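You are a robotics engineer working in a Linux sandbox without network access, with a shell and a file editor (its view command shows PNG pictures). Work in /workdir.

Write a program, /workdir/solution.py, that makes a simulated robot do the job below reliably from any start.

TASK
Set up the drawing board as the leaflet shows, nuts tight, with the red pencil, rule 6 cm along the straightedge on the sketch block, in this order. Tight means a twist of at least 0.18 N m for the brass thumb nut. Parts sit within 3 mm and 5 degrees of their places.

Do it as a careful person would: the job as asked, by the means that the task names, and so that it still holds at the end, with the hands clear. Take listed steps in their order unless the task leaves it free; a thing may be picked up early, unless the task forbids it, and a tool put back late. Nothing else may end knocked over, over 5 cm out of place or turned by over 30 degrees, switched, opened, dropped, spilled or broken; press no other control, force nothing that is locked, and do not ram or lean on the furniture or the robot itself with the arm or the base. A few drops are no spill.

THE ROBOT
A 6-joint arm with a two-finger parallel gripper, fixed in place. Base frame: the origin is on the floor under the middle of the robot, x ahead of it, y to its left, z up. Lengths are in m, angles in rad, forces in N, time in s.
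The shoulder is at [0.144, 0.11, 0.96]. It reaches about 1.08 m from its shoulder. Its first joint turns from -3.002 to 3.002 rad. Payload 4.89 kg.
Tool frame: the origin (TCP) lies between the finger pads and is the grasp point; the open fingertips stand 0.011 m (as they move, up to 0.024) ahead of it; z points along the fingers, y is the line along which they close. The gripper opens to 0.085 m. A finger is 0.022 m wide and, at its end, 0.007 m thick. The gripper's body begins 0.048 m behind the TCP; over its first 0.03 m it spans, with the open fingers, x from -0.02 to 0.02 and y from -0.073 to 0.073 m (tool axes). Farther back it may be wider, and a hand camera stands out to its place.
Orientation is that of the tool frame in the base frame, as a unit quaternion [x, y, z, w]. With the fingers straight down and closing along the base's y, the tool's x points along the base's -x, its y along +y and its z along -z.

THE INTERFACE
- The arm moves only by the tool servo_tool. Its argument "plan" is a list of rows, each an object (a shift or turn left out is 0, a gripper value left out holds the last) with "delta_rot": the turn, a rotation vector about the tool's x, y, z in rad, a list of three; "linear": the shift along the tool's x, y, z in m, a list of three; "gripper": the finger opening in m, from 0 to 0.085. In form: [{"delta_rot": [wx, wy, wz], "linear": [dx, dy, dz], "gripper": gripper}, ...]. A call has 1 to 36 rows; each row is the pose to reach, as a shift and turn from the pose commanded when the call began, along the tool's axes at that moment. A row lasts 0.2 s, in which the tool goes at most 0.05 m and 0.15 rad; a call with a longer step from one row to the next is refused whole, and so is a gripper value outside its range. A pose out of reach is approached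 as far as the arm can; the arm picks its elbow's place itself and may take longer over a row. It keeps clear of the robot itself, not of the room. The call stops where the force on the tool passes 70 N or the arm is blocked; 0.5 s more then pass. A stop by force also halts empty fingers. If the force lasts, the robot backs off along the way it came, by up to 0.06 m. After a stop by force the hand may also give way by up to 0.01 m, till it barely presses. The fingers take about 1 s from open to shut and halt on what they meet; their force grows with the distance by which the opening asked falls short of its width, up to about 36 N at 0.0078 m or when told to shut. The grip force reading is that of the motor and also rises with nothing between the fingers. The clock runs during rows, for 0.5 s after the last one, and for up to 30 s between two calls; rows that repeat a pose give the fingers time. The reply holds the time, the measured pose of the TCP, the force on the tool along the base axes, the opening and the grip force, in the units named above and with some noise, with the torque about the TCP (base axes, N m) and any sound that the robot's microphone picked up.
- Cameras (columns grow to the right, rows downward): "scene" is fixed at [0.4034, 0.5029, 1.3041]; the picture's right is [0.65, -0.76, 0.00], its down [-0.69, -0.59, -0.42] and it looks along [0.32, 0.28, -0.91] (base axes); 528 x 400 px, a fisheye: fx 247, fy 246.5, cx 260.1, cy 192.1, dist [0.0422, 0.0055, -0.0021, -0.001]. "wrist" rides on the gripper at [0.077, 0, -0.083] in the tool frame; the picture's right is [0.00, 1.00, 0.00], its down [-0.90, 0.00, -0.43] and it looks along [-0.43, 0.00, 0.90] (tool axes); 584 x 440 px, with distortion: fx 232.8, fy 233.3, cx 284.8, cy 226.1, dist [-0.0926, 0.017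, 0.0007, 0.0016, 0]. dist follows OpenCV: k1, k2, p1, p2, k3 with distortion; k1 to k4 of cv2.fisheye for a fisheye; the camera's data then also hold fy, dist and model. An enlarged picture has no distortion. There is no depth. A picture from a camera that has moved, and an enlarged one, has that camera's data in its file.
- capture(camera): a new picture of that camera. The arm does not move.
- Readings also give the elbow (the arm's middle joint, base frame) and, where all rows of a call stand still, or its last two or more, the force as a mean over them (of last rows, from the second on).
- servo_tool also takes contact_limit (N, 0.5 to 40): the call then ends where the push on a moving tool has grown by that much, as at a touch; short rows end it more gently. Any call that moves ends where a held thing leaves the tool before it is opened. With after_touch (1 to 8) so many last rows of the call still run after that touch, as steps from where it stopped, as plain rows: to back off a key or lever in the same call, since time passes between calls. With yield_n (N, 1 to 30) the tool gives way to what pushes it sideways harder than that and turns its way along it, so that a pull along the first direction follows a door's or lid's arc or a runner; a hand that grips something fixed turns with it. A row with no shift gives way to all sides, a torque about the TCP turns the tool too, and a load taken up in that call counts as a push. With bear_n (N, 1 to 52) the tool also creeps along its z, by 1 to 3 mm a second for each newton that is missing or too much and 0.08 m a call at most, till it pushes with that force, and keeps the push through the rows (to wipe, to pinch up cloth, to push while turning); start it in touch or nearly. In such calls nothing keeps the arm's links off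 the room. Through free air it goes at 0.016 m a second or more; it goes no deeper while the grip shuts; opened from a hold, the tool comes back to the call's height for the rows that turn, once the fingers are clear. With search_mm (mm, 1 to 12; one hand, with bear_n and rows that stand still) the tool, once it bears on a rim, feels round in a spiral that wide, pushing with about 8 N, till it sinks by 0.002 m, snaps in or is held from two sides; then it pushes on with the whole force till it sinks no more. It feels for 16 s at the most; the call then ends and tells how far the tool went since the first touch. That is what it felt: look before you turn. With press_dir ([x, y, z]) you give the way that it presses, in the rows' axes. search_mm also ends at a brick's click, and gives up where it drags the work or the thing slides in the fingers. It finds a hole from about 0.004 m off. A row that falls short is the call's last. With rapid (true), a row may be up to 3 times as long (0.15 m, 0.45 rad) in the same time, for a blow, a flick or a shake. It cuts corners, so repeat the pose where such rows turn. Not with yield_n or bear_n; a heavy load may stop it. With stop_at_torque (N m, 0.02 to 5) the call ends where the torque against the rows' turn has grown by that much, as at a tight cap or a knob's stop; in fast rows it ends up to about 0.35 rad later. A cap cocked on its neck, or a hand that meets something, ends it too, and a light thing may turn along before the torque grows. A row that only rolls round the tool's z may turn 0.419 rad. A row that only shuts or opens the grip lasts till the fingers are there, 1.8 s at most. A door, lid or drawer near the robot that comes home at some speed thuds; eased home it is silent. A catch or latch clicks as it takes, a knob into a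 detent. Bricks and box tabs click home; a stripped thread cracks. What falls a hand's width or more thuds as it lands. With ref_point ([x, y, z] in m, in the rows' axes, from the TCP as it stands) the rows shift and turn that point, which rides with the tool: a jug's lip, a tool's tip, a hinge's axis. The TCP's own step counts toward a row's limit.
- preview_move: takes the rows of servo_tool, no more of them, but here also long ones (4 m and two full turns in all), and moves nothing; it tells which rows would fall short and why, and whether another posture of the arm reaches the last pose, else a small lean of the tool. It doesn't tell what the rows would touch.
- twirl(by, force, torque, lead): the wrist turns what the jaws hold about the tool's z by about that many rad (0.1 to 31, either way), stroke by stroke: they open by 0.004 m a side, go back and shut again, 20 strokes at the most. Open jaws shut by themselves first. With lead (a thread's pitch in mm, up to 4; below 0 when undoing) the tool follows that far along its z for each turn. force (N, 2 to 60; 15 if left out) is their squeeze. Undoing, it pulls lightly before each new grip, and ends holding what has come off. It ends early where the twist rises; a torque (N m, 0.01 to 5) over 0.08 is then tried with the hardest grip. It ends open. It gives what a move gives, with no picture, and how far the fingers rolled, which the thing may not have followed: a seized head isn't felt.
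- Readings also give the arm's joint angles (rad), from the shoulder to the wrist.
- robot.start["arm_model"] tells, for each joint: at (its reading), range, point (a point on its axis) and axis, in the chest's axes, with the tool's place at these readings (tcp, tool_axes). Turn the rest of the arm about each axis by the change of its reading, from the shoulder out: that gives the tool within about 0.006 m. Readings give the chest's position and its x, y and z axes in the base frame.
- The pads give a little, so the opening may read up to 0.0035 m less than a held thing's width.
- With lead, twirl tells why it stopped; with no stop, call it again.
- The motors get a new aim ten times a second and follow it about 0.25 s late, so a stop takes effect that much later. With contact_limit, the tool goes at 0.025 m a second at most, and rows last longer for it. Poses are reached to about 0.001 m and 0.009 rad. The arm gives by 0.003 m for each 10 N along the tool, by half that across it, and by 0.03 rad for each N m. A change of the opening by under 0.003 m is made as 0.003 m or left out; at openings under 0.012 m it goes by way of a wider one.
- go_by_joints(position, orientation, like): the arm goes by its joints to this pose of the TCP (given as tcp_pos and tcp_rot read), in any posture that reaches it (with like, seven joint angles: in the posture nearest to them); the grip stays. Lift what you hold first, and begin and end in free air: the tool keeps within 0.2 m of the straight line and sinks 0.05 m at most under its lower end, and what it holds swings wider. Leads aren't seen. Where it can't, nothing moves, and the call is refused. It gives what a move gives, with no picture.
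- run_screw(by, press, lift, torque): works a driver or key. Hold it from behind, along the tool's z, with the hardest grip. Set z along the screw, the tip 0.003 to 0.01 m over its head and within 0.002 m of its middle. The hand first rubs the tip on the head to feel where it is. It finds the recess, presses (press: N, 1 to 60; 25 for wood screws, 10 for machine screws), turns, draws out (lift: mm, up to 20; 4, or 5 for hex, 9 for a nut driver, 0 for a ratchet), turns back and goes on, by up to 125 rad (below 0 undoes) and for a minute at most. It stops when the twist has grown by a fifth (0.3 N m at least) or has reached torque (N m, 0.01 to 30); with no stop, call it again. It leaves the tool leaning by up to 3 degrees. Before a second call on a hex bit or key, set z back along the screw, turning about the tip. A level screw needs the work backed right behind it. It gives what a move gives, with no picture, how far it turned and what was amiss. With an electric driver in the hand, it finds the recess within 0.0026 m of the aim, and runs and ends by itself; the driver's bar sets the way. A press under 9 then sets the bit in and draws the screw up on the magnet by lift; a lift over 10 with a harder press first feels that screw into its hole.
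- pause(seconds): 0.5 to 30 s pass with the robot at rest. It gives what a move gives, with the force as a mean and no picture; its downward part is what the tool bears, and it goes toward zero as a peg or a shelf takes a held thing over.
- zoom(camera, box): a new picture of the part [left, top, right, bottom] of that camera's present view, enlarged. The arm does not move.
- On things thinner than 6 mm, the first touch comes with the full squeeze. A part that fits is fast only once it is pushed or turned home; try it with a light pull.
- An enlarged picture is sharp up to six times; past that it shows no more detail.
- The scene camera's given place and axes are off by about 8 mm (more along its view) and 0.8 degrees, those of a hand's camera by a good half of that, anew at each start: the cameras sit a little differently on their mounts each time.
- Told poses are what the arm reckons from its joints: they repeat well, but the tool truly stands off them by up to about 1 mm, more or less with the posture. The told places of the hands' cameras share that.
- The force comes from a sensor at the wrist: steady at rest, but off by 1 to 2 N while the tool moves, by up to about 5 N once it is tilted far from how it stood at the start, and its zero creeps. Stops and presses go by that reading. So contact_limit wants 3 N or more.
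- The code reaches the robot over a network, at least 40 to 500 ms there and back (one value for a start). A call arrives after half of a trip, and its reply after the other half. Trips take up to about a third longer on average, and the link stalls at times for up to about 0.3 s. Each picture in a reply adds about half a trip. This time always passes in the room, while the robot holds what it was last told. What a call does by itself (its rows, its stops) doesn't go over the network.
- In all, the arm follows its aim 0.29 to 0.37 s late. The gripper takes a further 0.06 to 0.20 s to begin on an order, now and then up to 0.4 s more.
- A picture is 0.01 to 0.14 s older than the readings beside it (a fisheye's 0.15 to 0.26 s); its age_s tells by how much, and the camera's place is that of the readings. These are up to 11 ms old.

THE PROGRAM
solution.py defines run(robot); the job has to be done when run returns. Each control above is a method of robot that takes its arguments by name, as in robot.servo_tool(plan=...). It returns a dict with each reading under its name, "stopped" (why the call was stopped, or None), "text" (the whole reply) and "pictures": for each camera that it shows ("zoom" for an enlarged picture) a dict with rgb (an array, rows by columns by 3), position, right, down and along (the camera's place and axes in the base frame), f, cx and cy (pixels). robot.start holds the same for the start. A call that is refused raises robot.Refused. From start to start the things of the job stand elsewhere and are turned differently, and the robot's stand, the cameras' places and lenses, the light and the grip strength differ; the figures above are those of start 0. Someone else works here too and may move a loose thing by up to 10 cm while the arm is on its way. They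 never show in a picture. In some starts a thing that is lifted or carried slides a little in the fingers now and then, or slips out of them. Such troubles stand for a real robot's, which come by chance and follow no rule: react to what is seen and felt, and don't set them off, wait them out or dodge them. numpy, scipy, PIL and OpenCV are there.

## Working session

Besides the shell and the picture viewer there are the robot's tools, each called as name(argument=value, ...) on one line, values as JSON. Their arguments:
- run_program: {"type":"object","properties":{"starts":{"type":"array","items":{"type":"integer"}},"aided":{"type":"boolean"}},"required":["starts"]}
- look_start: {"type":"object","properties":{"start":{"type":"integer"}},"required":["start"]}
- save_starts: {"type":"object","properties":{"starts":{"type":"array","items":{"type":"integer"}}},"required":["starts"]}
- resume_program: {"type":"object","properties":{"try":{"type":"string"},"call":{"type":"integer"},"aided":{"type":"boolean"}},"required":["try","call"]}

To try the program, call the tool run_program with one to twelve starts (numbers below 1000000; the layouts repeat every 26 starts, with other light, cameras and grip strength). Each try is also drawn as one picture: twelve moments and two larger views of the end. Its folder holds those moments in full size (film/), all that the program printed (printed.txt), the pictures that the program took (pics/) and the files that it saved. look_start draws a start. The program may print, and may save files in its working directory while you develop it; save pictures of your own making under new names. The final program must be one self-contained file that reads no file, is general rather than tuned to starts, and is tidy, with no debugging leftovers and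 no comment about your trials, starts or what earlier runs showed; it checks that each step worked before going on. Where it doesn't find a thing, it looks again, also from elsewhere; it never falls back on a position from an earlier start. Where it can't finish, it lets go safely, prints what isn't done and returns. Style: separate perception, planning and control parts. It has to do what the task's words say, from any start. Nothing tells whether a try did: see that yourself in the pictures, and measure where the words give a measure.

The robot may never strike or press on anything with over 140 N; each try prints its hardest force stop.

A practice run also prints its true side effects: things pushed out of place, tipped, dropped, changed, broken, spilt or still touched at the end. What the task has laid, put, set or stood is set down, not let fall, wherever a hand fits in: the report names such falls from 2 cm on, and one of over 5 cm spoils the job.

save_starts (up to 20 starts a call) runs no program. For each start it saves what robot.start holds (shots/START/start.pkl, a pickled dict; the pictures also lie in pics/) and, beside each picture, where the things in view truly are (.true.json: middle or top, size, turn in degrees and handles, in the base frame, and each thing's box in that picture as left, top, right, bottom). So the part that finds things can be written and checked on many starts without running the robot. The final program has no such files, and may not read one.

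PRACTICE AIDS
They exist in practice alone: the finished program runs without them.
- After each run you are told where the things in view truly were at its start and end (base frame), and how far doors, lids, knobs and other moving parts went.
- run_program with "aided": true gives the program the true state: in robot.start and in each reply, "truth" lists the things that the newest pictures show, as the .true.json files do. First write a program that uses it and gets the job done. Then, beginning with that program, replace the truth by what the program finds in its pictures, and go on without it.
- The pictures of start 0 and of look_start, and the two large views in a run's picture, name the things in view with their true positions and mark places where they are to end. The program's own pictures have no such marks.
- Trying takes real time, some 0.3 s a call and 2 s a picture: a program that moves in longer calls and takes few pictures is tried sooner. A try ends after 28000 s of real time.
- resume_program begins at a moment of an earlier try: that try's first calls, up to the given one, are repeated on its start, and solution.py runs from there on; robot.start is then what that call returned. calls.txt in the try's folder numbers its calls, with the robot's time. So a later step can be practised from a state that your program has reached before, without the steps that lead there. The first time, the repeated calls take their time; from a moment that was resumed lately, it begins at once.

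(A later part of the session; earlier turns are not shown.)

```bash
cd /workdir && ls && wc -l src/*.py && cat src/a_head.py src/b_kit.py
```

```text
ana.py
ana1.py
ana2.py
ana3.py
build.py
devlib.py
ed.py
exp.py
lg.sh
mont.py
off.py
pics
runs
shots
showlog.py
solution.py
src
st.py
start0
stats.py
t1.py
t10.py
t11.py
t12.py
t13.py
t14.py
t15.py
t16.py
t2.py
t3.py
t4.py
t5.py
t6.py
t7.py
t8.py
t9.py
tmp
vw.py
   99 src/a_head.py
  204 src/b_kit.py
  513 src/c_see.py
  239 src/d_plan.py
  132 src/e_control.py
  443 src/f_job.py
   19 src/survey_arm.py
   83 src/z_dev.py
 1732 total
"""Sets up the drawing board as its leaflet shows and rules a line on the sketch block.

The parts of this file: geometry, perception (pictures to poses), planning (poses to
grasps and paths), control (moves and touches) and the job itself.
Lengths are in m, angles in rad, forces in N. A pose is a 4 x 4 matrix in the base frame.
"""
import collections
import functools
import itertools

import cv2
import numpy as np
from scipy.linalg import block_diag
from scipy.optimize import least_squares
from scipy.spatial import ConvexHull
from scipy.spatial.transform import Rotation

# ======================================================================================
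# Geometry
# ======================================================================================

EX, EY, UP = np.eye(3)
FINGERS_DOWN = np.diag([-1.0, 1.0, -1.0])


class Trouble(Exception):
    """A step did not go as planned."""


def unit(v):
    v = np.asarray(v, float)
    return v / np.maximum(np.linalg.norm(v, axis=-1, keepdims=True), 1e-12)


def rot(vector):
    return Rotation.from_rotvec(np.array(vector, float)).as_matrix()


def rotvec(matrix):
    return Rotation.from_matrix(np.array(matrix)).as_rotvec()


def wrap(angle):
    return (angle + np.pi) % (2 * np.pi) - np.pi


def angle_between(a, b):
    return float(np.arccos(np.clip(unit(a) @ unit(b), -1, 1)))


def swing(a, b):
    """The smallest turn that takes direction a to direction b."""
    axis = np.cross(a, b)
    if np.linalg.norm(axis) < 1e-9:
        axis = np.cross(a, EX if abs(unit(a)[0]) < 0.9 else EY)
    return rot(unit(axis) * angle_between(a, b))


def pose(position=(0, 0, 0), turn=None):
    T = np.eye(4)
    T[:3, 3] = position
    if turn is not None:
        T[:3, :3] = turn
    return T


def level_pose(position, yaw):
    return pose(position, rot(UP * yaw))


def inverse(T):
    return pose(-T[:3, :3].T @ T[:3, 3], T[:3, :3].T)


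def apply(T, points):
    return np.asarray(points, float) @ T[:3, :3].T + T[:3, 3]


def shifted(T, by):
    return pose(T[:3, 3] + by, T[:3, :3])


def heading(T):
    return float(np.arctan2(T[1, 0], T[0, 0]))


def lean(T):
    """The angle between a thing's own z and the vertical."""
    return angle_between(T[:3, 2], UP)


def tool_turn(yaw, tilt=(0, 0, 0)):
    """Fingers down, turned by yaw about the vertical, then tilted by a level rotation vector."""
    return rot(tilt) @ rot(UP * yaw) @ FINGERS_DOWN


def yaw_and_tilt(turn):
    tilt = swing(-UP, turn[:, 2])
    return heading(tilt.T @ turn @ FINGERS_DOWN), rotvec(tilt)


# ======================================================================================
# Shapes of the kit and of the hand
# ======================================================================================

def box(x, y, z):
    return np.array(list(itertools.product(x, y, z)), float)


def plus_minus(half, middle=0.0):
    return middle - half, middle + half


def turned(*profile, at=(0, 0), sides=32):
    """Corners of a round body, from pairs of height and radius."""
    angles = np.arange(sides) * 2 * np.pi / sides
    return np.array([(at[0] + r * np.cos(a), at[1] + r * np.sin(a), z) for z, r in profile for a in angles])


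class Piece:
    """A convex body of one colour, or a flat mark that faces up (1) or down (-1)."""

    def __init__(self, corners, colour=None, facing=0):
        self.corners, self.colour, self.facing = corners, colour, facing
        self.low, self.high = corners.min(0), corners.max(0)

    def planes(self):
        return np.unique(ConvexHull(self.corners).equations.round(6), axis=0)

    def distance(self, points):
        """How far points lie outside; never too much, and below zero within."""
        return (points @ self.planes[:, :3].T + self.planes[:, 3]).max(-1)

    def hides(self, points, eye):
        """Whether the body stands between each point and an eye."""
        start = points @ self.planes[:, :3].T + self.planes[:, 3] + 0.0003
        slope = (eye - points) @ self.planes[:, :3].T + 1e-12
        crossing = -start / slope
        return np.where(slope < 0, crossing, 0).max(1).clip(0) < np.where(slope > 0, crossing, 1).min(1)

    def skin(self, spacing):
        """Points all over the surface."""
        points = []
        for a, b, c in self.corners[ConvexHull(self.corners).simplices]:
            n = int(max(np.linalg.norm(e) for e in (a - b, b - c, c - a)) / spacing) + 1
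            i, j = np.array([(i, j) for i in range(n + 1) for j in range(n + 1 - i)]).T / n
            points.append(a + np.outer(i, b - a) + np.outer(j, c - a))
        points = np.vstack([self.corners] + points)
        _, first = np.unique((points / spacing).round(), axis=0, return_index=True)
        return points[np.union1d(first, np.arange(len(self.corners)))]


class Shape:
    """A kind of thing. The first piece is the one by which it is found.

    A round thing has its axis along z; a flat one is long in y and gripped across x.
    width: what the fingers read on it; face: where the pads can bear, as a box in its middle
    plane; holds: pairs of a point to grip at and how far the fingertips pass it.
    """

    def __init__(self, name, pieces, count=1, is_round=False, width=None, face=None, holds=()):
        self.name, self.pieces, self.count, self.is_round = name, pieces, count, is_round
        self.width, self.holds = width, holds
        self.solids = [piece for piece in pieces if not piece.facing]
        self.corners = np.vstack([piece.corners for piece in pieces])
        self.middle = (pieces[0].low + pieces[0].high) / 2
        if face is not None:
            self.face = box([0], *(np.arange(low, high + 1e-6, 0.001) for low, high in face))

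    def skin(self):
        return np.vstack([piece.skin(0.008) for piece in self.solids])


class Thing:
    """A shape at a pose; fitted once it is seen to sit at its place on the board."""

    def __init__(self, shape, at):
        self.shape, self.at, self.fitted = shape, at, False

    @property
    def middle(self):
        return apply(self.at, self.shape.middle)

    @property
    def corners(self):
        return apply(self.at, self.shape.corners)

    @property
    def skin(self):
        return apply(self.at, self.shape.skin)

    def moved(self, by):
        return Thing(self.shape, by @ self.at)

    def distance(self, points, within=0.03):
        """How near the nearest of these points comes, up to a bound."""
        local = apply(inverse(self.at), points)
        low, high = local.min(0), local.max(0)
        least = within
        for piece in self.shape.solids:
            if np.all(low < piece.high + least) and np.all(high > piece.low - least):
                near = local[np.all((local > piece.low - least) & (local < piece.high + least), axis=1)]
                if len(near):
                    least = min(least, piece.distance(near).min())
        return least


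def mark(radius, height, colour, at=(0, 0), facing=1):
    return Piece(turned((height, radius), at=at), colour, facing)


LUG_OFFSET, RING_RADIUS = 0.103, 0.0093
STUD_X, STUD_OFFSET, STUD_HEIGHT = 0.105, 0.055, 0.027
BOARD_HEIGHT, MAT_HEIGHT, PAPER_HEIGHT, SPINE_HEIGHT, LUG_HEIGHT = 0.020, 0.009, 0.005, 0.016, 0.010
PLATE_HALF_WIDTH, PIN_LENGTH, HOLDER_HEIGHT, HOLDER_BOTTOM = 0.021, 0.0245, 0.055, (0.1, 0, 0.004)
SIDES = (1, -1)

BOARD = Shape('drawing board', [
    Piece(box((-0.09, 0.13), plus_minus(0.125), (-BOARD_HEIGHT, 0))),
    *(mark(RING_RADIUS, 0, 'red', (0, s * LUG_OFFSET)) for s in SIDES),
    *(mark(0.0037, 0, 'dark', (x, s * LUG_OFFSET)) for x in (-0.03, 0.03, 0.06) for s in SIDES),
    *(Piece(turned((0, 0.0029), (STUD_HEIGHT - 0.001, 0.0029), (STUD_HEIGHT, 0.002), at=(STUD_X, s * STUD_OFFSET),
                   sides=16), 'brass') for s in SIDES)])

BLOCK = Shape('sketch block', [
    Piece(box(plus_minus(0.012), plus_minus(0.08), (0, SPINE_HEIGHT)), 'blue'),
    Piece(box((-0.158, -0.012), plus_minus(0.08), (0, PAPER_HEIGHT)), 'white')],
    width=0.024, face=(plus_minus(0.08), (0.006, SPINE_HEIGHT)),
    holds=[((0, y, 0.012), bite) for y in (0, 0.03, -0.03, 0.06, -0.06) for bite in (0.0045, 0, -0.005)])

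STRAIGHTEDGE = Shape('straightedge', [
    Piece(box(plus_minus(0.007), plus_minus(0.06), (0.003, 0.02)), 'warm'),
    Piece(box(plus_minus(PLATE_HALF_WIDTH), plus_minus(0.09), (0, 0.003)), 'grey'),
    *(Piece(box(plus_minus(0.013), plus_minus(0.013, s * LUG_OFFSET), (0, LUG_HEIGHT)), 'grey') for s in SIDES),
    *(mark(0.0036, LUG_HEIGHT, 'dark', (0, s * LUG_OFFSET)) for s in SIDES)],
    width=0.014, face=(plus_minus(0.06), (0.004, 0.02)),
    holds=[((0, y, 0.012), bite) for y in (0, 0.03, -0.03) for bite in (0.006, 0.001, -0.004)])

NUT = Shape('thumb nut', [
    Piece(turned((0.0035, 0.0127), (0.015, 0.0127)), 'brass'),
    Piece(turned((0, 0.0084), (0.0035, 0.0084)), 'brass'),
    mark(0.0033, 0.015, 'any'), mark(0.0124, 0.015, 'any'),
    *(mark(radius, z, 'any', facing=-1) for radius, z in ((0.0038, 0), (0.0084, 0), (0.0124, 0.0035)))],
    count=2, is_round=True, width=0.026, face=((0, 0), (0.004, 0.015)),
    holds=[((0, 0, 0.009), bite) for bite in (0.005, 0.008, 0.002)])

PEG = Shape('peg', [
    Piece(turned((PIN_LENGTH, 0.0068), (0.0436, 0.0072), (0.0447, 0.0065)), 'brass'),
    Piece(turned((0.0007, 0.0028), (PIN_LENGTH, 0.0028), sides=16), 'brass')],
    count=2, is_round=True, width=0.015, face=((0, 0), (0.031, 0.043)),
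    holds=[((0, 0, z), bite) for z in (0.037, 0.033) for bite in (0.008, 0.003, -0.002)])

PENCIL = Shape('red pencil', [
    Piece(turned((0.026, 0.0051), (0.1245, 0.0051), sides=12), 'red'),
    Piece(turned((0, 0.0003), (0.026, 0.0045), sides=12)),
    Piece(turned((0.1245, 0.005), (0.131, 0.0045), (0.145, 0.0036), sides=12)),
    mark(0.0055, 0.1245, 'not red')],
    is_round=True, width=0.011, face=((0, 0), (0.03, 0.12)),
    holds=[((0, 0, 0.102), 0.019), ((0, 0, 0.11), 0.019), ((0, 0, 0.085), 0.008), ((0, 0, 0.075), -0.004)])

KIT = Shape('kit board', [
    Piece(box(plus_minus(0.015), plus_minus(0.055), (0, 0.028)), 'beech'),
    Piece(box(plus_minus(0.022, HOLDER_BOTTOM[0]), plus_minus(0.022), (0, HOLDER_HEIGHT)), 'beech'),
    Piece(box((-0.14, 0.18), (-0.08, 0.58), (-MAT_HEIGHT, 0))),
    *(Piece(box(plus_minus(0.027, 0.142), plus_minus(0.006, 0.22 + s * 0.072), (0, 0.008))) for s in SIDES)])

TABLE = Shape('table with the leaflet', [
    Piece(box((-0.6, 0.6), (-0.6, 1.2), (-0.05, -MAT_HEIGHT))),
    Piece(np.vstack([box((0.195, 0.4), (0.005, 0.54), [-MAT_HEIGHT]), box((0.39, 0.4), (0.005, 0.54), [0.26])]))])


def fingertip(opening):
    """How far the fingertips stand ahead of the TCP."""
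    return np.sqrt(0.0567 ** 2 - (opening / 2 - 0.0055) ** 2) - 0.0325


def finger_pieces(opening):
    tip, gap = fingertip(opening), opening / 2
    pieces = []
    for s in SIDES:
        def slab(half, inner, outer, z):
            return box(plus_minus(half), (s * inner, s * outer), [z])
        knuckle = slab(0.019, gap + 0.003, gap + 0.033, tip - 0.048)
        pieces += [Piece(np.vstack([slab(0.011, gap, gap + 0.008, tip), slab(0.011, gap, gap + 0.014, tip - 0.02),
                                    slab(0.011, gap, gap + 0.014, tip - 0.038)])),
                   Piece(np.vstack([slab(0.019, gap + 0.005, gap + 0.022, tip - 0.032), knuckle])),
                   Piece(np.vstack([knuckle, slab(0.019, 0.005, 0.07, -0.06), slab(0.019, 0.005, 0.07, -0.078)]))]
    return pieces


HAND_BODY = [Piece(box(plus_minus(0.02), plus_minus(0.04), (-0.08, -0.048))),
             Piece(turned((-0.066, 0.03), (-0.09, 0.04), (-0.15, 0.042), (-0.29, 0.06), sides=12)),
             Piece(box((-0.057, 0), plus_minus(0.02), (-0.12, -0.073))),
             Piece(box((0.03, 0.103), plus_minus(0.03), (-0.125, -0.074)))]


@functools.cache
def hand_skin(opening):
    """Points all over the hand, in the tool frame."""
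    fingers = [piece.skin(0.004 if k % 3 == 0 else 0.008) for k, piece in enumerate(finger_pieces(opening))]
    return np.vstack(fingers + [piece.skin(0.012) for piece in HAND_BODY])
```

```bash
cd /workdir && cat src/c_see.py
```

```text
# ======================================================================================
# Perception
# ======================================================================================

BEECH = np.exp([0.28, 0, -0.42])
COLOURS = {
    'brass': lambda r, g, b: 2 * g - r - b - 0.40,
    'red': lambda r, g, b: np.minimum(r - g - 0.45, r + b - 2 * g - 0.15),
    'not red': lambda r, g, b: -COLOURS['red'](r, g, b),
    'blue': lambda r, g, b: b - r - 0.15,
    'grey': lambda r, g, b: b - r + 0.22,
    'warm': lambda r, g, b: r - b - 0.30,
    'white': lambda r, g, b: np.minimum(b - r + 0.2, g - np.percentile(g, 95) + 0.6),
    'beech': lambda r, g, b: r - b - 0.57,
}


class Eye:
    """How the wrist camera differs from what is told of it: its seat and its colour cast."""

    def __init__(self):
        self.seat = np.eye(4)
        self.gains = np.ones(3)


class View:
    """One picture of the wrist camera, with the hand as it stood."""

    def __init__(self, picture, eye, tool, opening):
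        self.rgb, self.eye, self.tool, self.opening = picture['rgb'], eye, tool, opening
        left, _, right = np.linalg.svd(np.array([picture[k] for k in ('right', 'down', 'along')]).T)
        self.told = pose(picture['position'], left @ right)
        self.focal = np.array([picture['f'], picture.get('fy', picture['f'])])
        self.middle = np.array([picture['cx'], picture['cy']]) - 0.5
        self.distortion = np.array(picture.get('dist', np.zeros(5)), float)
        self.size = np.array(self.rgb.shape[1::-1])
        self.shades = {}

    @property
    def pose(self):
        return self.told @ self.eye.seat

    def flat(self, points):
        """Points of the room on the plane one unit ahead of the camera."""
        q = apply(inverse(self.pose), points)
        return q[..., :2] / np.maximum(q[..., 2:], 0.005)

    def bend(self, flat):
        k1, k2, p1, p2, k3 = self.distortion
        flat = flat / np.maximum(1, np.linalg.norm(flat, axis=-1, keepdims=True) / 3)
        x, y = flat[..., 0], flat[..., 1]
        r2 = x * x + y * y
        scale = 1 + r2 * (k1 + r2 * (k2 + r2 * k3))
        bent = np.stack([x * scale + 2 * p1 * x * y + p2 * (r2 + 2 * x * x),
                         y * scale + 2 * p2 * x * y + p1 * (r2 + 2 * y * y)], -1)
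        return bent * self.focal + self.middle

    def unbend(self, pixels):
        flat = (np.asarray(pixels, float) - self.middle) / self.focal
        for _ in range(12 if self.distortion.any() else 0):
            flat = flat + (pixels - self.bend(flat)) / self.focal
        return flat

    def project(self, points):
        return self.bend(self.flat(points))

    def rays(self, flat):
        return unit(np.concatenate([flat, np.ones_like(flat[..., :1])], -1)) @ self.pose[:3, :3].T

    def on_level(self, flat, height):
        rays, origin = self.rays(flat), self.pose[:3, 3]
        return origin + rays * (height - origin[2]) / np.minimum(rays[..., 2:], -0.05)

    def frames(self, pixels, border=0):
        return np.all((pixels >= border) & (pixels <= self.size - 1 - border), axis=-1)

    def smooth(self):
        return cv2.GaussianBlur(self.rgb.astype(np.float32), (0, 0), 1.0)

    def shade(self, colour):
        """A map that is above zero where the picture has this colour."""
        key = colour, tuple(self.eye.gains)
        if key not in self.shades:
            r, g, b = np.moveaxis(np.log((self.smooth + 3) * self.eye.gains.astype(np.float32)), -1, 0)
            self.shades[key] = COLOURS[colour](r, g, b).astype(np.float32)
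        return self.shades[key]

    def fingers(self):
        """The pixels that the hand covers."""
        covered = np.zeros(self.rgb.shape[:2], np.uint8)
        for piece in finger_pieces(self.opening):
            flat = self.flat(apply(self.tool, piece.corners))
            loop = flat[cv2.convexHull(flat.astype(np.float32), returnPoints=False)[:, 0]]
            loop = np.linspace(loop, np.roll(loop, -1, 0), 8, endpoint=False, axis=1).reshape(-1, 2)
            cv2.fillPoly(covered, [self.bend(loop).round().astype(np.int32)], 1)
        return covered > 0

    def shows(self, pixels):
        """Whether these pixels are in the picture and free of the hand."""
        u, v = np.clip(pixels.round().astype(int), 0, self.size - 1).T
        return self.frames(pixels, 3) & ~self.fingers[v, u]


def read_at(image, pixels):
    return cv2.remap(image, pixels.astype(np.float32), None, cv2.INTER_LINEAR, borderMode=cv2.BORDER_REPLICATE)


def outlines(mask, least=8):
    found, _ = cv2.findContours(mask.astype(np.uint8), cv2.RETR_EXTERNAL, cv2.CHAIN_APPROX_NONE)
    return [c[:, 0].astype(float) for c in found if len(c) >= least]


def fit_circle(points):
    """The middle, radius and scatter of a circle through points on a level."""
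    mean = points[:, :2].mean(0)
    p = points[:, :2] - mean
    s = np.linalg.lstsq(np.c_[2 * p, np.ones(len(p))], (p ** 2).sum(1), rcond=None)[0]
    radii = np.linalg.norm(p - s[:2], axis=1)
    return mean + s[:2], radii.mean(), radii.std()


def ring_outlines(view):
    """Outlines of the round red marks on wood."""
    wood = view.shade('warm') > 0
    rings = []
    for outline in outlines(view.shade('red') > 0, 12):
        flat = view.unbend(outline)
        _, radius, scatter = fit_circle(view.on_level(flat, view.pose[2, 3] - 1))
        around = 1.6 * outline - 0.6 * outline.mean(0)
        if scatter < 0.16 * radius and view.frames(outline, 2).all():
            if read_at(wood.astype(np.float32), around[None]).mean() > 0.7:
                rings.append(flat)
    return rings


def ring_pair(view):
    """The outlines of the board's two red rings and the height that their spacing implies."""
    best, least = None, 0.35
    for pair in itertools.combinations(ring_outlines(view), 2):
        (a, size_a, _), (b, size_b, _) = (fit_circle(view.on_level(o, view.pose[2, 3] - 1)) for o in pair)
        drop = 2 * LUG_OFFSET / np.linalg.norm(a - b)
        misfit = max(abs(size * drop / RING_RADIUS - 1) for size in (size_a, size_b))
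        if misfit < least:
            best, least = (pair, view.pose[2, 3] - drop), misfit
    return best


def calibrate(eye, views):
    """Finds the camera's seat from views of the rings. Gives the rings' middles and the misfit."""
    pairs = [(view, ring_pair(view)) for view in views]
    pairs = [(view, *found) for view, found in pairs if found]
    if len(pairs) < 4:
        raise Trouble('the red rings are in too few pictures')

    def middles(view, pair, height):
        return np.array([fit_circle(view.on_level(o, height))[0] for o in pair])

    first = middles(*pairs[0])
    pairs = [(view, pair if (middles(view, pair, h)[0] - first.mean(0)) @ (first[0] - first[1]) > 0
              else pair[::-1], h) for view, pair, h in pairs]

    def misfit(x):
        eye.seat = pose(x[:3], rot(x[3:6]))
        along = LUG_OFFSET * np.array([np.cos(x[9]), np.sin(x[9])])
        errors = [middles(view, pair, x[8]) - [x[6:8] + along, x[6:8] - along] for view, pair, _ in pairs]
        return np.r_[np.ravel(errors) / 0.0002, x[:3] / 0.005, x[3:6] / 0.015]

    across = first[0] - first[1]
    guess = np.r_[np.zeros(6), first.mean(0), pairs[0][2], np.arctan2(across[1], across[0])]
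    x = least_squares(misfit, guess, x_scale=0.001, loss='soft_l1', f_scale=2).x
    scatter = 0.0002 * np.sqrt(np.mean(misfit(x)[:-6] ** 2))
    return level_pose(x[6:9], x[9] - np.pi / 2), scatter


def balance(eye, views, board):
    """Takes the colour cast from the bare middle of the board."""
    spots = apply(board, box(np.linspace(-0.06, 0.06, 8), np.linspace(-0.07, 0.07, 8), [0]))
    colour = np.median(np.vstack([read_at(view.smooth, view.project(spots)[None])[0] for view in views]), 0) + 3
    eye.gains = BEECH * colour[1] / colour


def silhouette(view, pieces, at, spacing=5):
    """Points on the outline that pieces of one colour would have, and its normals in the picture."""
    loops = []
    for piece in pieces:
        corners = apply(at, piece.corners)
        flat = view.flat(corners)
        order = cv2.convexHull(flat.astype(np.float32), returnPoints=False)[:, 0]
        edges = np.roll(flat[order], -1, 0) - flat[order]
        loops.append((corners[order], flat[order], edges, unit(edges[:, ::-1] * (1, -1))))
    points, normals = [], []
    for k, (corners, _, edges, outward) in enumerate(loops):
        ends = np.r_[0, np.cumsum(np.linalg.norm(edges, axis=1) + 1e-9)]
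        count = int(np.clip(ends[-1] * view.focal[0] / spacing, 12, 160))
        index = np.interp((np.arange(count) + 0.5) * ends[-1] / count, ends, np.arange(len(ends)))
        edge, part = index.astype(int), (index % 1)[:, None]
        on_loop = corners[edge] * (1 - part) + corners[(edge + 1) % len(corners)] * part
        beyond = view.flat(on_loop) + outward[edge] / view.focal[0]
        free = np.ones(count, bool)
        for _, flat, _, other in () if pieces[k].facing else loops[:k] + loops[k + 1:]:
            free &= (beyond @ other.T - (flat * other).sum(1)).max(1) > 0
        points.append(on_loop[free])
        normals.append(outward[edge][free])
    return np.vstack(points), np.vstack(normals)


def edge_offsets(view, colour, pixels, normals, reach):
    """How many pixels along each normal the colour ends; not a number where it does not.

    'dark' is darker than what lies beyond, and 'any' is any colour but that beyond.
    """
    steps = np.linspace(-1, 1, 25) * reach[:, None]
    line = pixels[:, None] + steps[..., None] * normals[:, None]
    if colour in COLOURS:
        shade = read_at(view.shade(colour), line)
    else:
        logs = np.log(read_at(view.smooth, line) + 5)
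        shade = -logs[..., 1] if colour == 'dark' else np.linalg.norm(logs - logs[:, -1:], axis=2)
        low, high = shade.min(1, keepdims=True), shade.max(1, keepdims=True)
        shade = shade - np.maximum((low + high) / 2, low + 0.2)
    inner, outer = shade[:, :-1], shade[:, 1:]
    crossings = steps[:, :-1] + np.diff(steps) * inner / np.maximum(inner - outer, 1e-6)
    crossings[(inner <= 0) | (outer > 0)] = 1e4
    offsets = crossings[np.arange(len(pixels)), np.abs(crossings).argmin(1)]
    found = offsets < 1e3
    steps = np.where(found, offsets, 0)[:, None] + np.arange(-3.5, 4)
    profile = read_at(view.smooth, pixels[:, None] + steps[..., None] * normals[:, None])
    slope = (np.diff(profile, axis=1) ** 2).sum(2) + 1e-3
    return np.where(found, offsets + slope @ np.arange(-3, 4) / slope.sum(1), np.nan)


def hidden(points, eye, things):
    """Whether any of the things stands between each point and an eye."""
    covered = np.zeros(len(points), bool)
    for thing in things:
        local, seat = apply(inverse(thing.at), points), apply(inverse(thing.at), eye)
        low, high = np.minimum(local.min(0), seat), np.maximum(local.max(0), seat)
        for piece in thing.shape.solids:
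            if np.all(piece.low < high) and np.all(piece.high > low):
                covered |= piece.hides(local, seat)
    return covered


def outline_gaps(views, thing, reach, others):
    """For points of a thing's outlines: place, outward direction, gap to the edge seen, size of a pixel."""
    rows = [np.zeros((0, 8))]
    for view, colour in itertools.product(views, dict.fromkeys(p.colour for p in thing.shape.pieces if p.colour)):
        eye = view.pose[:3, 3]
        slant = unit(eye - thing.middle) @ thing.at[:3, 2]
        pieces = [p for p in thing.shape.pieces if p.colour == colour and (not p.facing or p.facing * slant > 0.3)]
        if not pieces or colour == 'any' and np.linalg.norm(eye - thing.middle) > 0.0004 * view.focal[0]:
            continue
        points, normals = silhouette(view, pieces, thing.at)
        shown = view.shows(view.project(points))
        if shown.any():
            shown &= ~hidden(points, eye, [thing, *others])
        if not shown.any():
            continue
        points, normals = points[shown], normals[shown]
        flat = view.flat(points)
        pixels = view.bend(flat)
        outward = unit(np.c_[normals, -(normals * flat).sum(1)] @ view.pose[:3, :3].T)
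        pixel = 1e-4 / np.maximum(((view.project(points + 1e-4 * outward) - pixels) * normals).sum(1), 1e-3)
        wide, narrow = (np.maximum(span / pixel, 3) for span in (reach, min(reach, 0.003)))
        offsets = edge_offsets(view, colour, pixels, normals, wide if colour in COLOURS else narrow)
        if thing.shape in (STRAIGHTEDGE, PENCIL) and reach < 0.003:
            offsets = np.where(np.isnan(offsets), edge_offsets(view, 'any', pixels, normals, narrow), offsets)
        rows.append(np.c_[points, outward, offsets * pixel, pixel])
    rows = np.vstack(rows)
    return rows[:, :3], rows[:, 3:6], rows[:, 6], rows[:, 7]


def support(views, thing, others=()):
    """The share of a thing's outlines that lies on edges of its colours."""
    _, _, gaps, pixel = outline_gaps(views, thing, 0.001, others)
    return float(np.nansum(np.exp(-0.5 * (gaps / (0.0004 + 0.7 * pixel)) ** 2)) / max(len(gaps), 15))


def fit(views, guess, others=(), reach=0.006, shift=0.02, turn=0.5, axes=np.eye(3)):
    """Moves a thing till its outlines lie on the edges seen. Gives it and its support.

    shift and turn tell how far the guess may be off, along and about the given axes.
    """
    thing = Thing(guess.shape, guess.at)
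    doubt = np.r_[np.broadcast_to(shift, 3), np.broadcast_to(turn, 3), 0.0003]
    prior = block_diag(axes.T, axes.T, 1) / doubt[:, None]
    for stage in np.repeat(np.geomspace(reach, 0.001, 4), 2):
        points, outward, gaps, pixel = outline_gaps(views, thing, stage, others)
        seen = np.isfinite(gaps)
        if seen.sum() < 6:
            return thing, 0.0
        points, outward, gaps, pixel = points[seen], outward[seen], gaps[seen], pixel[seen]
        middle = thing.middle
        slopes = np.c_[outward, np.cross(points - middle, outward), np.ones(len(gaps))]
        gone = np.r_[middle - guess.middle, rotvec(thing.at[:3, :3] @ guess.at[:3, :3].T), 0]
        step = np.zeros(7)
        for _ in range(3):
            outlying = np.hypot(1, (gaps - slopes @ step) / (0.3 * stage + 0.3 * pixel))
            weights = 1 / (0.0008 + pixel) / outlying ** 1.5
            step = np.linalg.lstsq(np.vstack([slopes * weights[:, None], prior]),
                                   np.r_[gaps * weights, -prior @ gone], rcond=None)[0]
        thing.at = pose(middle + step[:3], rot(step[3:6])) @ shifted(thing.at, -middle)
    return thing, support(views, thing, others)


def patches(view, colour, height, length, width):
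    """The middle and the two ends, as rays, of each patch of a colour that is about so long and wide."""
    mask = (view.shade(colour) > 0) & ~view.fingers
    mask = cv2.morphologyEx(mask.astype(np.uint8), cv2.MORPH_OPEN, np.ones((3, 3), np.uint8))
    count, labels, stats, _ = cv2.connectedComponentsWithStats(mask, connectivity=4)
    found = []
    for k in np.flatnonzero((stats[:count, 4] > 15) & (stats[:count, 4] < 0.1 * mask.size)):
        spots = view.on_level(view.unbend(np.argwhere(labels == k)[:, ::-1]), height)
        spread, directions = np.linalg.eigh(np.cov(spots[:, :2].T))
        across, along = np.sqrt(12 * np.maximum(spread, 0))
        if length[0] < along < length[1] and width[0] < across < width[1]:
            found.append((spots.mean(0), np.r_[directions[:, 1], 0]))
    return found


def sightings(views, colour, heights, length, width, slack):
    """Places where two views agree on such a patch, the best agreed first, each with the way it lies."""
    seen = [[(view.pose[:3, 3], unit(spot - view.pose[:3, 3]), way)
             for spot, way in patches(view, colour, heights[0] + 0.02, length, width)] for view in views]
    found = []
    for one, other in itertools.combinations(seen, 2):
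        for (a, ray_a, way), (b, ray_b, _) in itertools.product(one, other):
            if angle_between(ray_a, ray_b) > 0.2:
                s, t = np.linalg.lstsq(np.c_[ray_a, -ray_b], b - a, rcond=None)[0]
                near_a, near_b = a + s * ray_a, b + t * ray_b
                if np.linalg.norm(near_a - near_b) < slack and heights[0] < near_a[2] < heights[1]:
                    found.append(((near_a + near_b) / 2, way))
    groups = []
    while found:
        spots = np.array([spot for spot, _ in found])
        near = np.linalg.norm(spots[:, None] - spots, axis=2) < 2 * slack
        best = near.sum(1).argmax()
        groups.append((np.median(spots[near[best]], 0), found[best][1]))
        found = [f for f, taken in zip(found, near[best]) if not taken]
    return groups


def attitudes(shape, way):
    """The turns in which a thing may be found, the likeliest first."""
    if not shape.is_round:
        return [rot(UP * (np.arctan2(way[1], way[0]) + s * np.pi / 2)) for s in SIDES]
    if shape is PENCIL:
        return [np.eye(3), swing(UP, way), swing(UP, -way)]
    around = [rot(UP * a) @ way for a in np.arange(6) * np.pi / 3]
    tilts = (0.7, 1.5, 2.4) if shape is NUT else (1.45,)
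    return [np.eye(3), rot(EX * np.pi)] + [rot(np.cross(UP, side) * tilt) for tilt in tilts for side in around]


def identify(views, shapes, spot, way, others, enough):
    """The thing of one of these shapes that best explains what is seen at a spot, and its support."""
    best = None, 0.0
    for rank, turns in enumerate(itertools.zip_longest(*(attitudes(shape, way) for shape in shapes))):
        for shape, turn in zip(shapes, turns):
            for slide in () if turn is None else (0, 0.0125) if shape is PENCIL else (0,):
                guess = Thing(shape, pose(spot - turn @ (shape.middle + UP * slide), turn))
                thing, share = fit(views, guess, others, 0.006 if shape in (NUT, PEG) else 0.014,
                                   turn=0.5 if shape.is_round else (0.001, 0.001, 0.3) if shape is KIT else 0.2)
                upside_down = lean(thing.at) > 2
                if share > best[1] + (0.08 if upside_down else 0.02 if rank else 0) and not (
                        upside_down and shape is PENCIL):
                    best = thing, share
        if best[1] > enough and best[0].shape.is_round:
            break
    return best


def showing(views, point, others=(), most=4):
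    """The views that have a free sight of a point, the nearest first."""
    point = np.array([point])
    free = [v for v in views if v.shows(v.project(point))[0] and not hidden(point, v.pose[:3, 3], others)[0]]
    return sorted(free, key=lambda v: np.linalg.norm(point - v.pose[:3, 3]) / v.focal[0])[:most]


SURE = 0.52
SIGNS = [((KIT,), (0.08, 0.16), (0.02, 0.07), 0.012),
         ((BLOCK,), (0.08, 0.2), (0.012, 0.05), 0.015),
         ((STRAIGHTEDGE,), (0.07, 0.16), (0.007, 0.035), 0.012),
         ((PENCIL,), (0.03, 0.2), (0.005, 0.025), 0.008),
         ((NUT, PEG), (0.009, 0.065), (0.007, 0.04), 0.005)]


class Scene:
    """Where the things are believed to be."""

    def __init__(self, board):
        self.things = [Thing(BOARD, board)]

    def all(self, *shapes):
        return [thing for thing in self.things if thing.shape in shapes]

    def loose(self, *shapes):
        return [thing for thing in self.all(*shapes) if not thing.fitted]

    def one(self, shape):
        if not self.all(shape):
            raise Trouble(f'the {shape.name} is not to be seen')
        return self.all(shape)[0]

    def without(self, *things):
        return [thing for thing in self.things if thing not in things]

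    @property
    def board(self):
        return self.things[0].at

    @property
    def holder(self):
        """The pose of a pencil that stands in its holder."""
        return self.one(KIT).at @ pose(HOLDER_BOTTOM)

    @property
    def table_height(self):
        return self.board[2, 3] - BOARD_HEIGHT - MAT_HEIGHT

    def move_board(self, to):
        by = to @ inverse(self.board)
        for thing in self.things:
            if thing.fitted or thing.shape is BOARD:
                thing.at = by @ thing.at

    def track_board(self, views, held=()):
        """Follows small shifts of the board. Tells whether the views show it there."""
        board, share = fit(views, self.things[0], [*self.things[1:], *held], 0.004,
                           (0.002, 0.002, 0.0001), (0.0002, 0.0002, 0.01))
        if share > 0.35:
            self.move_board(level_pose(board.at[:3, 3], heading(board.at)))
        return share > 0.35

    def settle(self, thing):
        """Corrects a pose by what a thing rests on: the holder's bottom, or a level floor."""
        at = thing.at
        if thing.shape is PENCIL:
            bottom = self.holder[:3, 3]
            if lean(at) < 0.1 and np.linalg.norm(at[:2, 3] - bottom[:2]) < 0.01:
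                thing.at = shifted(at, at[:3, 2] * (bottom[2] - at[2, 3]))
        elif lean(at) < (0.17 if thing.shape is NUT else 0.04):
            turn = rot(UP * heading(at))
            foot = thing.middle - turn @ thing.shape.middle
            floor = self.floor_under(foot + 0.003 * UP, thing)
            thing.at = pose(np.r_[foot[:2], floor if abs(floor - foot[2]) < 0.002 else foot[2]], turn)

    def floor_under(self, point, thing=None):
        """The height of what lies under a point."""
        column = np.array([(point[0], point[1], z) for z in np.arange(self.table_height, point[2], 0.00025)])
        top = self.table_height
        for other in self.without(thing) if len(column) else ():
            for piece in other.shape.solids:
                inside = piece.distance(apply(inverse(other.at), column)) <= 0
                top = max([top, *column[inside, 2]])
        return top

    def update(self, views, kinds):
        """Brings the things of these kinds up to date. Gives the spots that want a closer look."""
        doubts = []
        for shapes, length, width, slack in (sign for sign in SIGNS if set(sign[0]) & set(kinds)):
            before = self.loose(*shapes)
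            self.things = self.without(*before)
            unseen = [old for old in before if not self.confirm(views, old)]
            heights = self.table_height - 0.003, self.table_height + 0.12
            for spot, way in sightings(views, shapes[0].pieces[0].colour, heights, length, width, slack):
                missing = [shape for shape in shapes if len(self.all(shape)) < shape.count]
                if missing and all(np.linalg.norm(spot - known.middle) > 0.016 for known in self.all(*shapes)):
                    thing, share = identify(showing(views, spot), missing, spot, way, self.things, 0.62)
                    if not self.admit(thing, share) and share > 0.2:
                        doubts.append((share, spot, shapes))
            for old in unseen:
                if len(showing(views, old.middle, self.things)) < 2 and len(self.all(old.shape)) < old.shape.count:
                    self.things.append(old)
        return [(spot, shapes) for _, spot, shapes in sorted(doubts, key=lambda d: -d[0])]

    def lacks(self, shapes):
        return any(len(self.all(shape)) < shape.count for shape in shapes)

    def confirm(self, views, old):
        """Keeps a thing if the views show it where it was."""
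        near = showing(views, old.middle)
        thing, share = fit(near, old, self.things, 0.004, 0.003, 0.01 if old.shape is KIT else 0.1)
        if len(near) < 2 or share < 0.4:
            return False
        if np.linalg.norm(thing.corners - old.corners, axis=1).max() > 0.004:
            old.at = thing.at
        self.things.append(old)
        return True

    def admit(self, thing, share):
        """Adds a thing that is well seen, lies above the table and is not one already known."""
        if share < SURE or not -0.006 < thing.corners[:, 2].min() - self.table_height < 0.07:
            return False
        if thing.shape in (NUT, PEG) and any(other.distance(thing.skin) < -0.002 for other in self.all(NUT, PEG)):
            return False
        self.things.append(thing)
        return True


def line_length(view, edge):
    """The length of the longest unbroken stroke on the paper beside an edge, which runs along y."""
    along, across = np.arange(-0.055, 0.055, 0.00025), np.arange(-0.0045, -0.0004, 0.0002)
    spots = apply(edge, box(across, along, [0])).reshape(len(across), len(along), 3)
    light = np.log(read_at(view.smooth, view.project(spots))[..., 1] + 3)
    light -= np.median(light[:4], axis=0)
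    darker = (np.median(light[:, np.abs(along) > 0.042], axis=1, keepdims=True) - light).max(0)
    marked = darker > max(0.08, 0.4 * np.percentile(darker, 70))
    marked = cv2.morphologyEx(marked[None].astype(np.uint8), cv2.MORPH_CLOSE, np.ones((1, 3), np.uint8))[0]
    return 0.00025 * max(len(list(run)) * bool(on) for on, run in itertools.groupby(marked))
```

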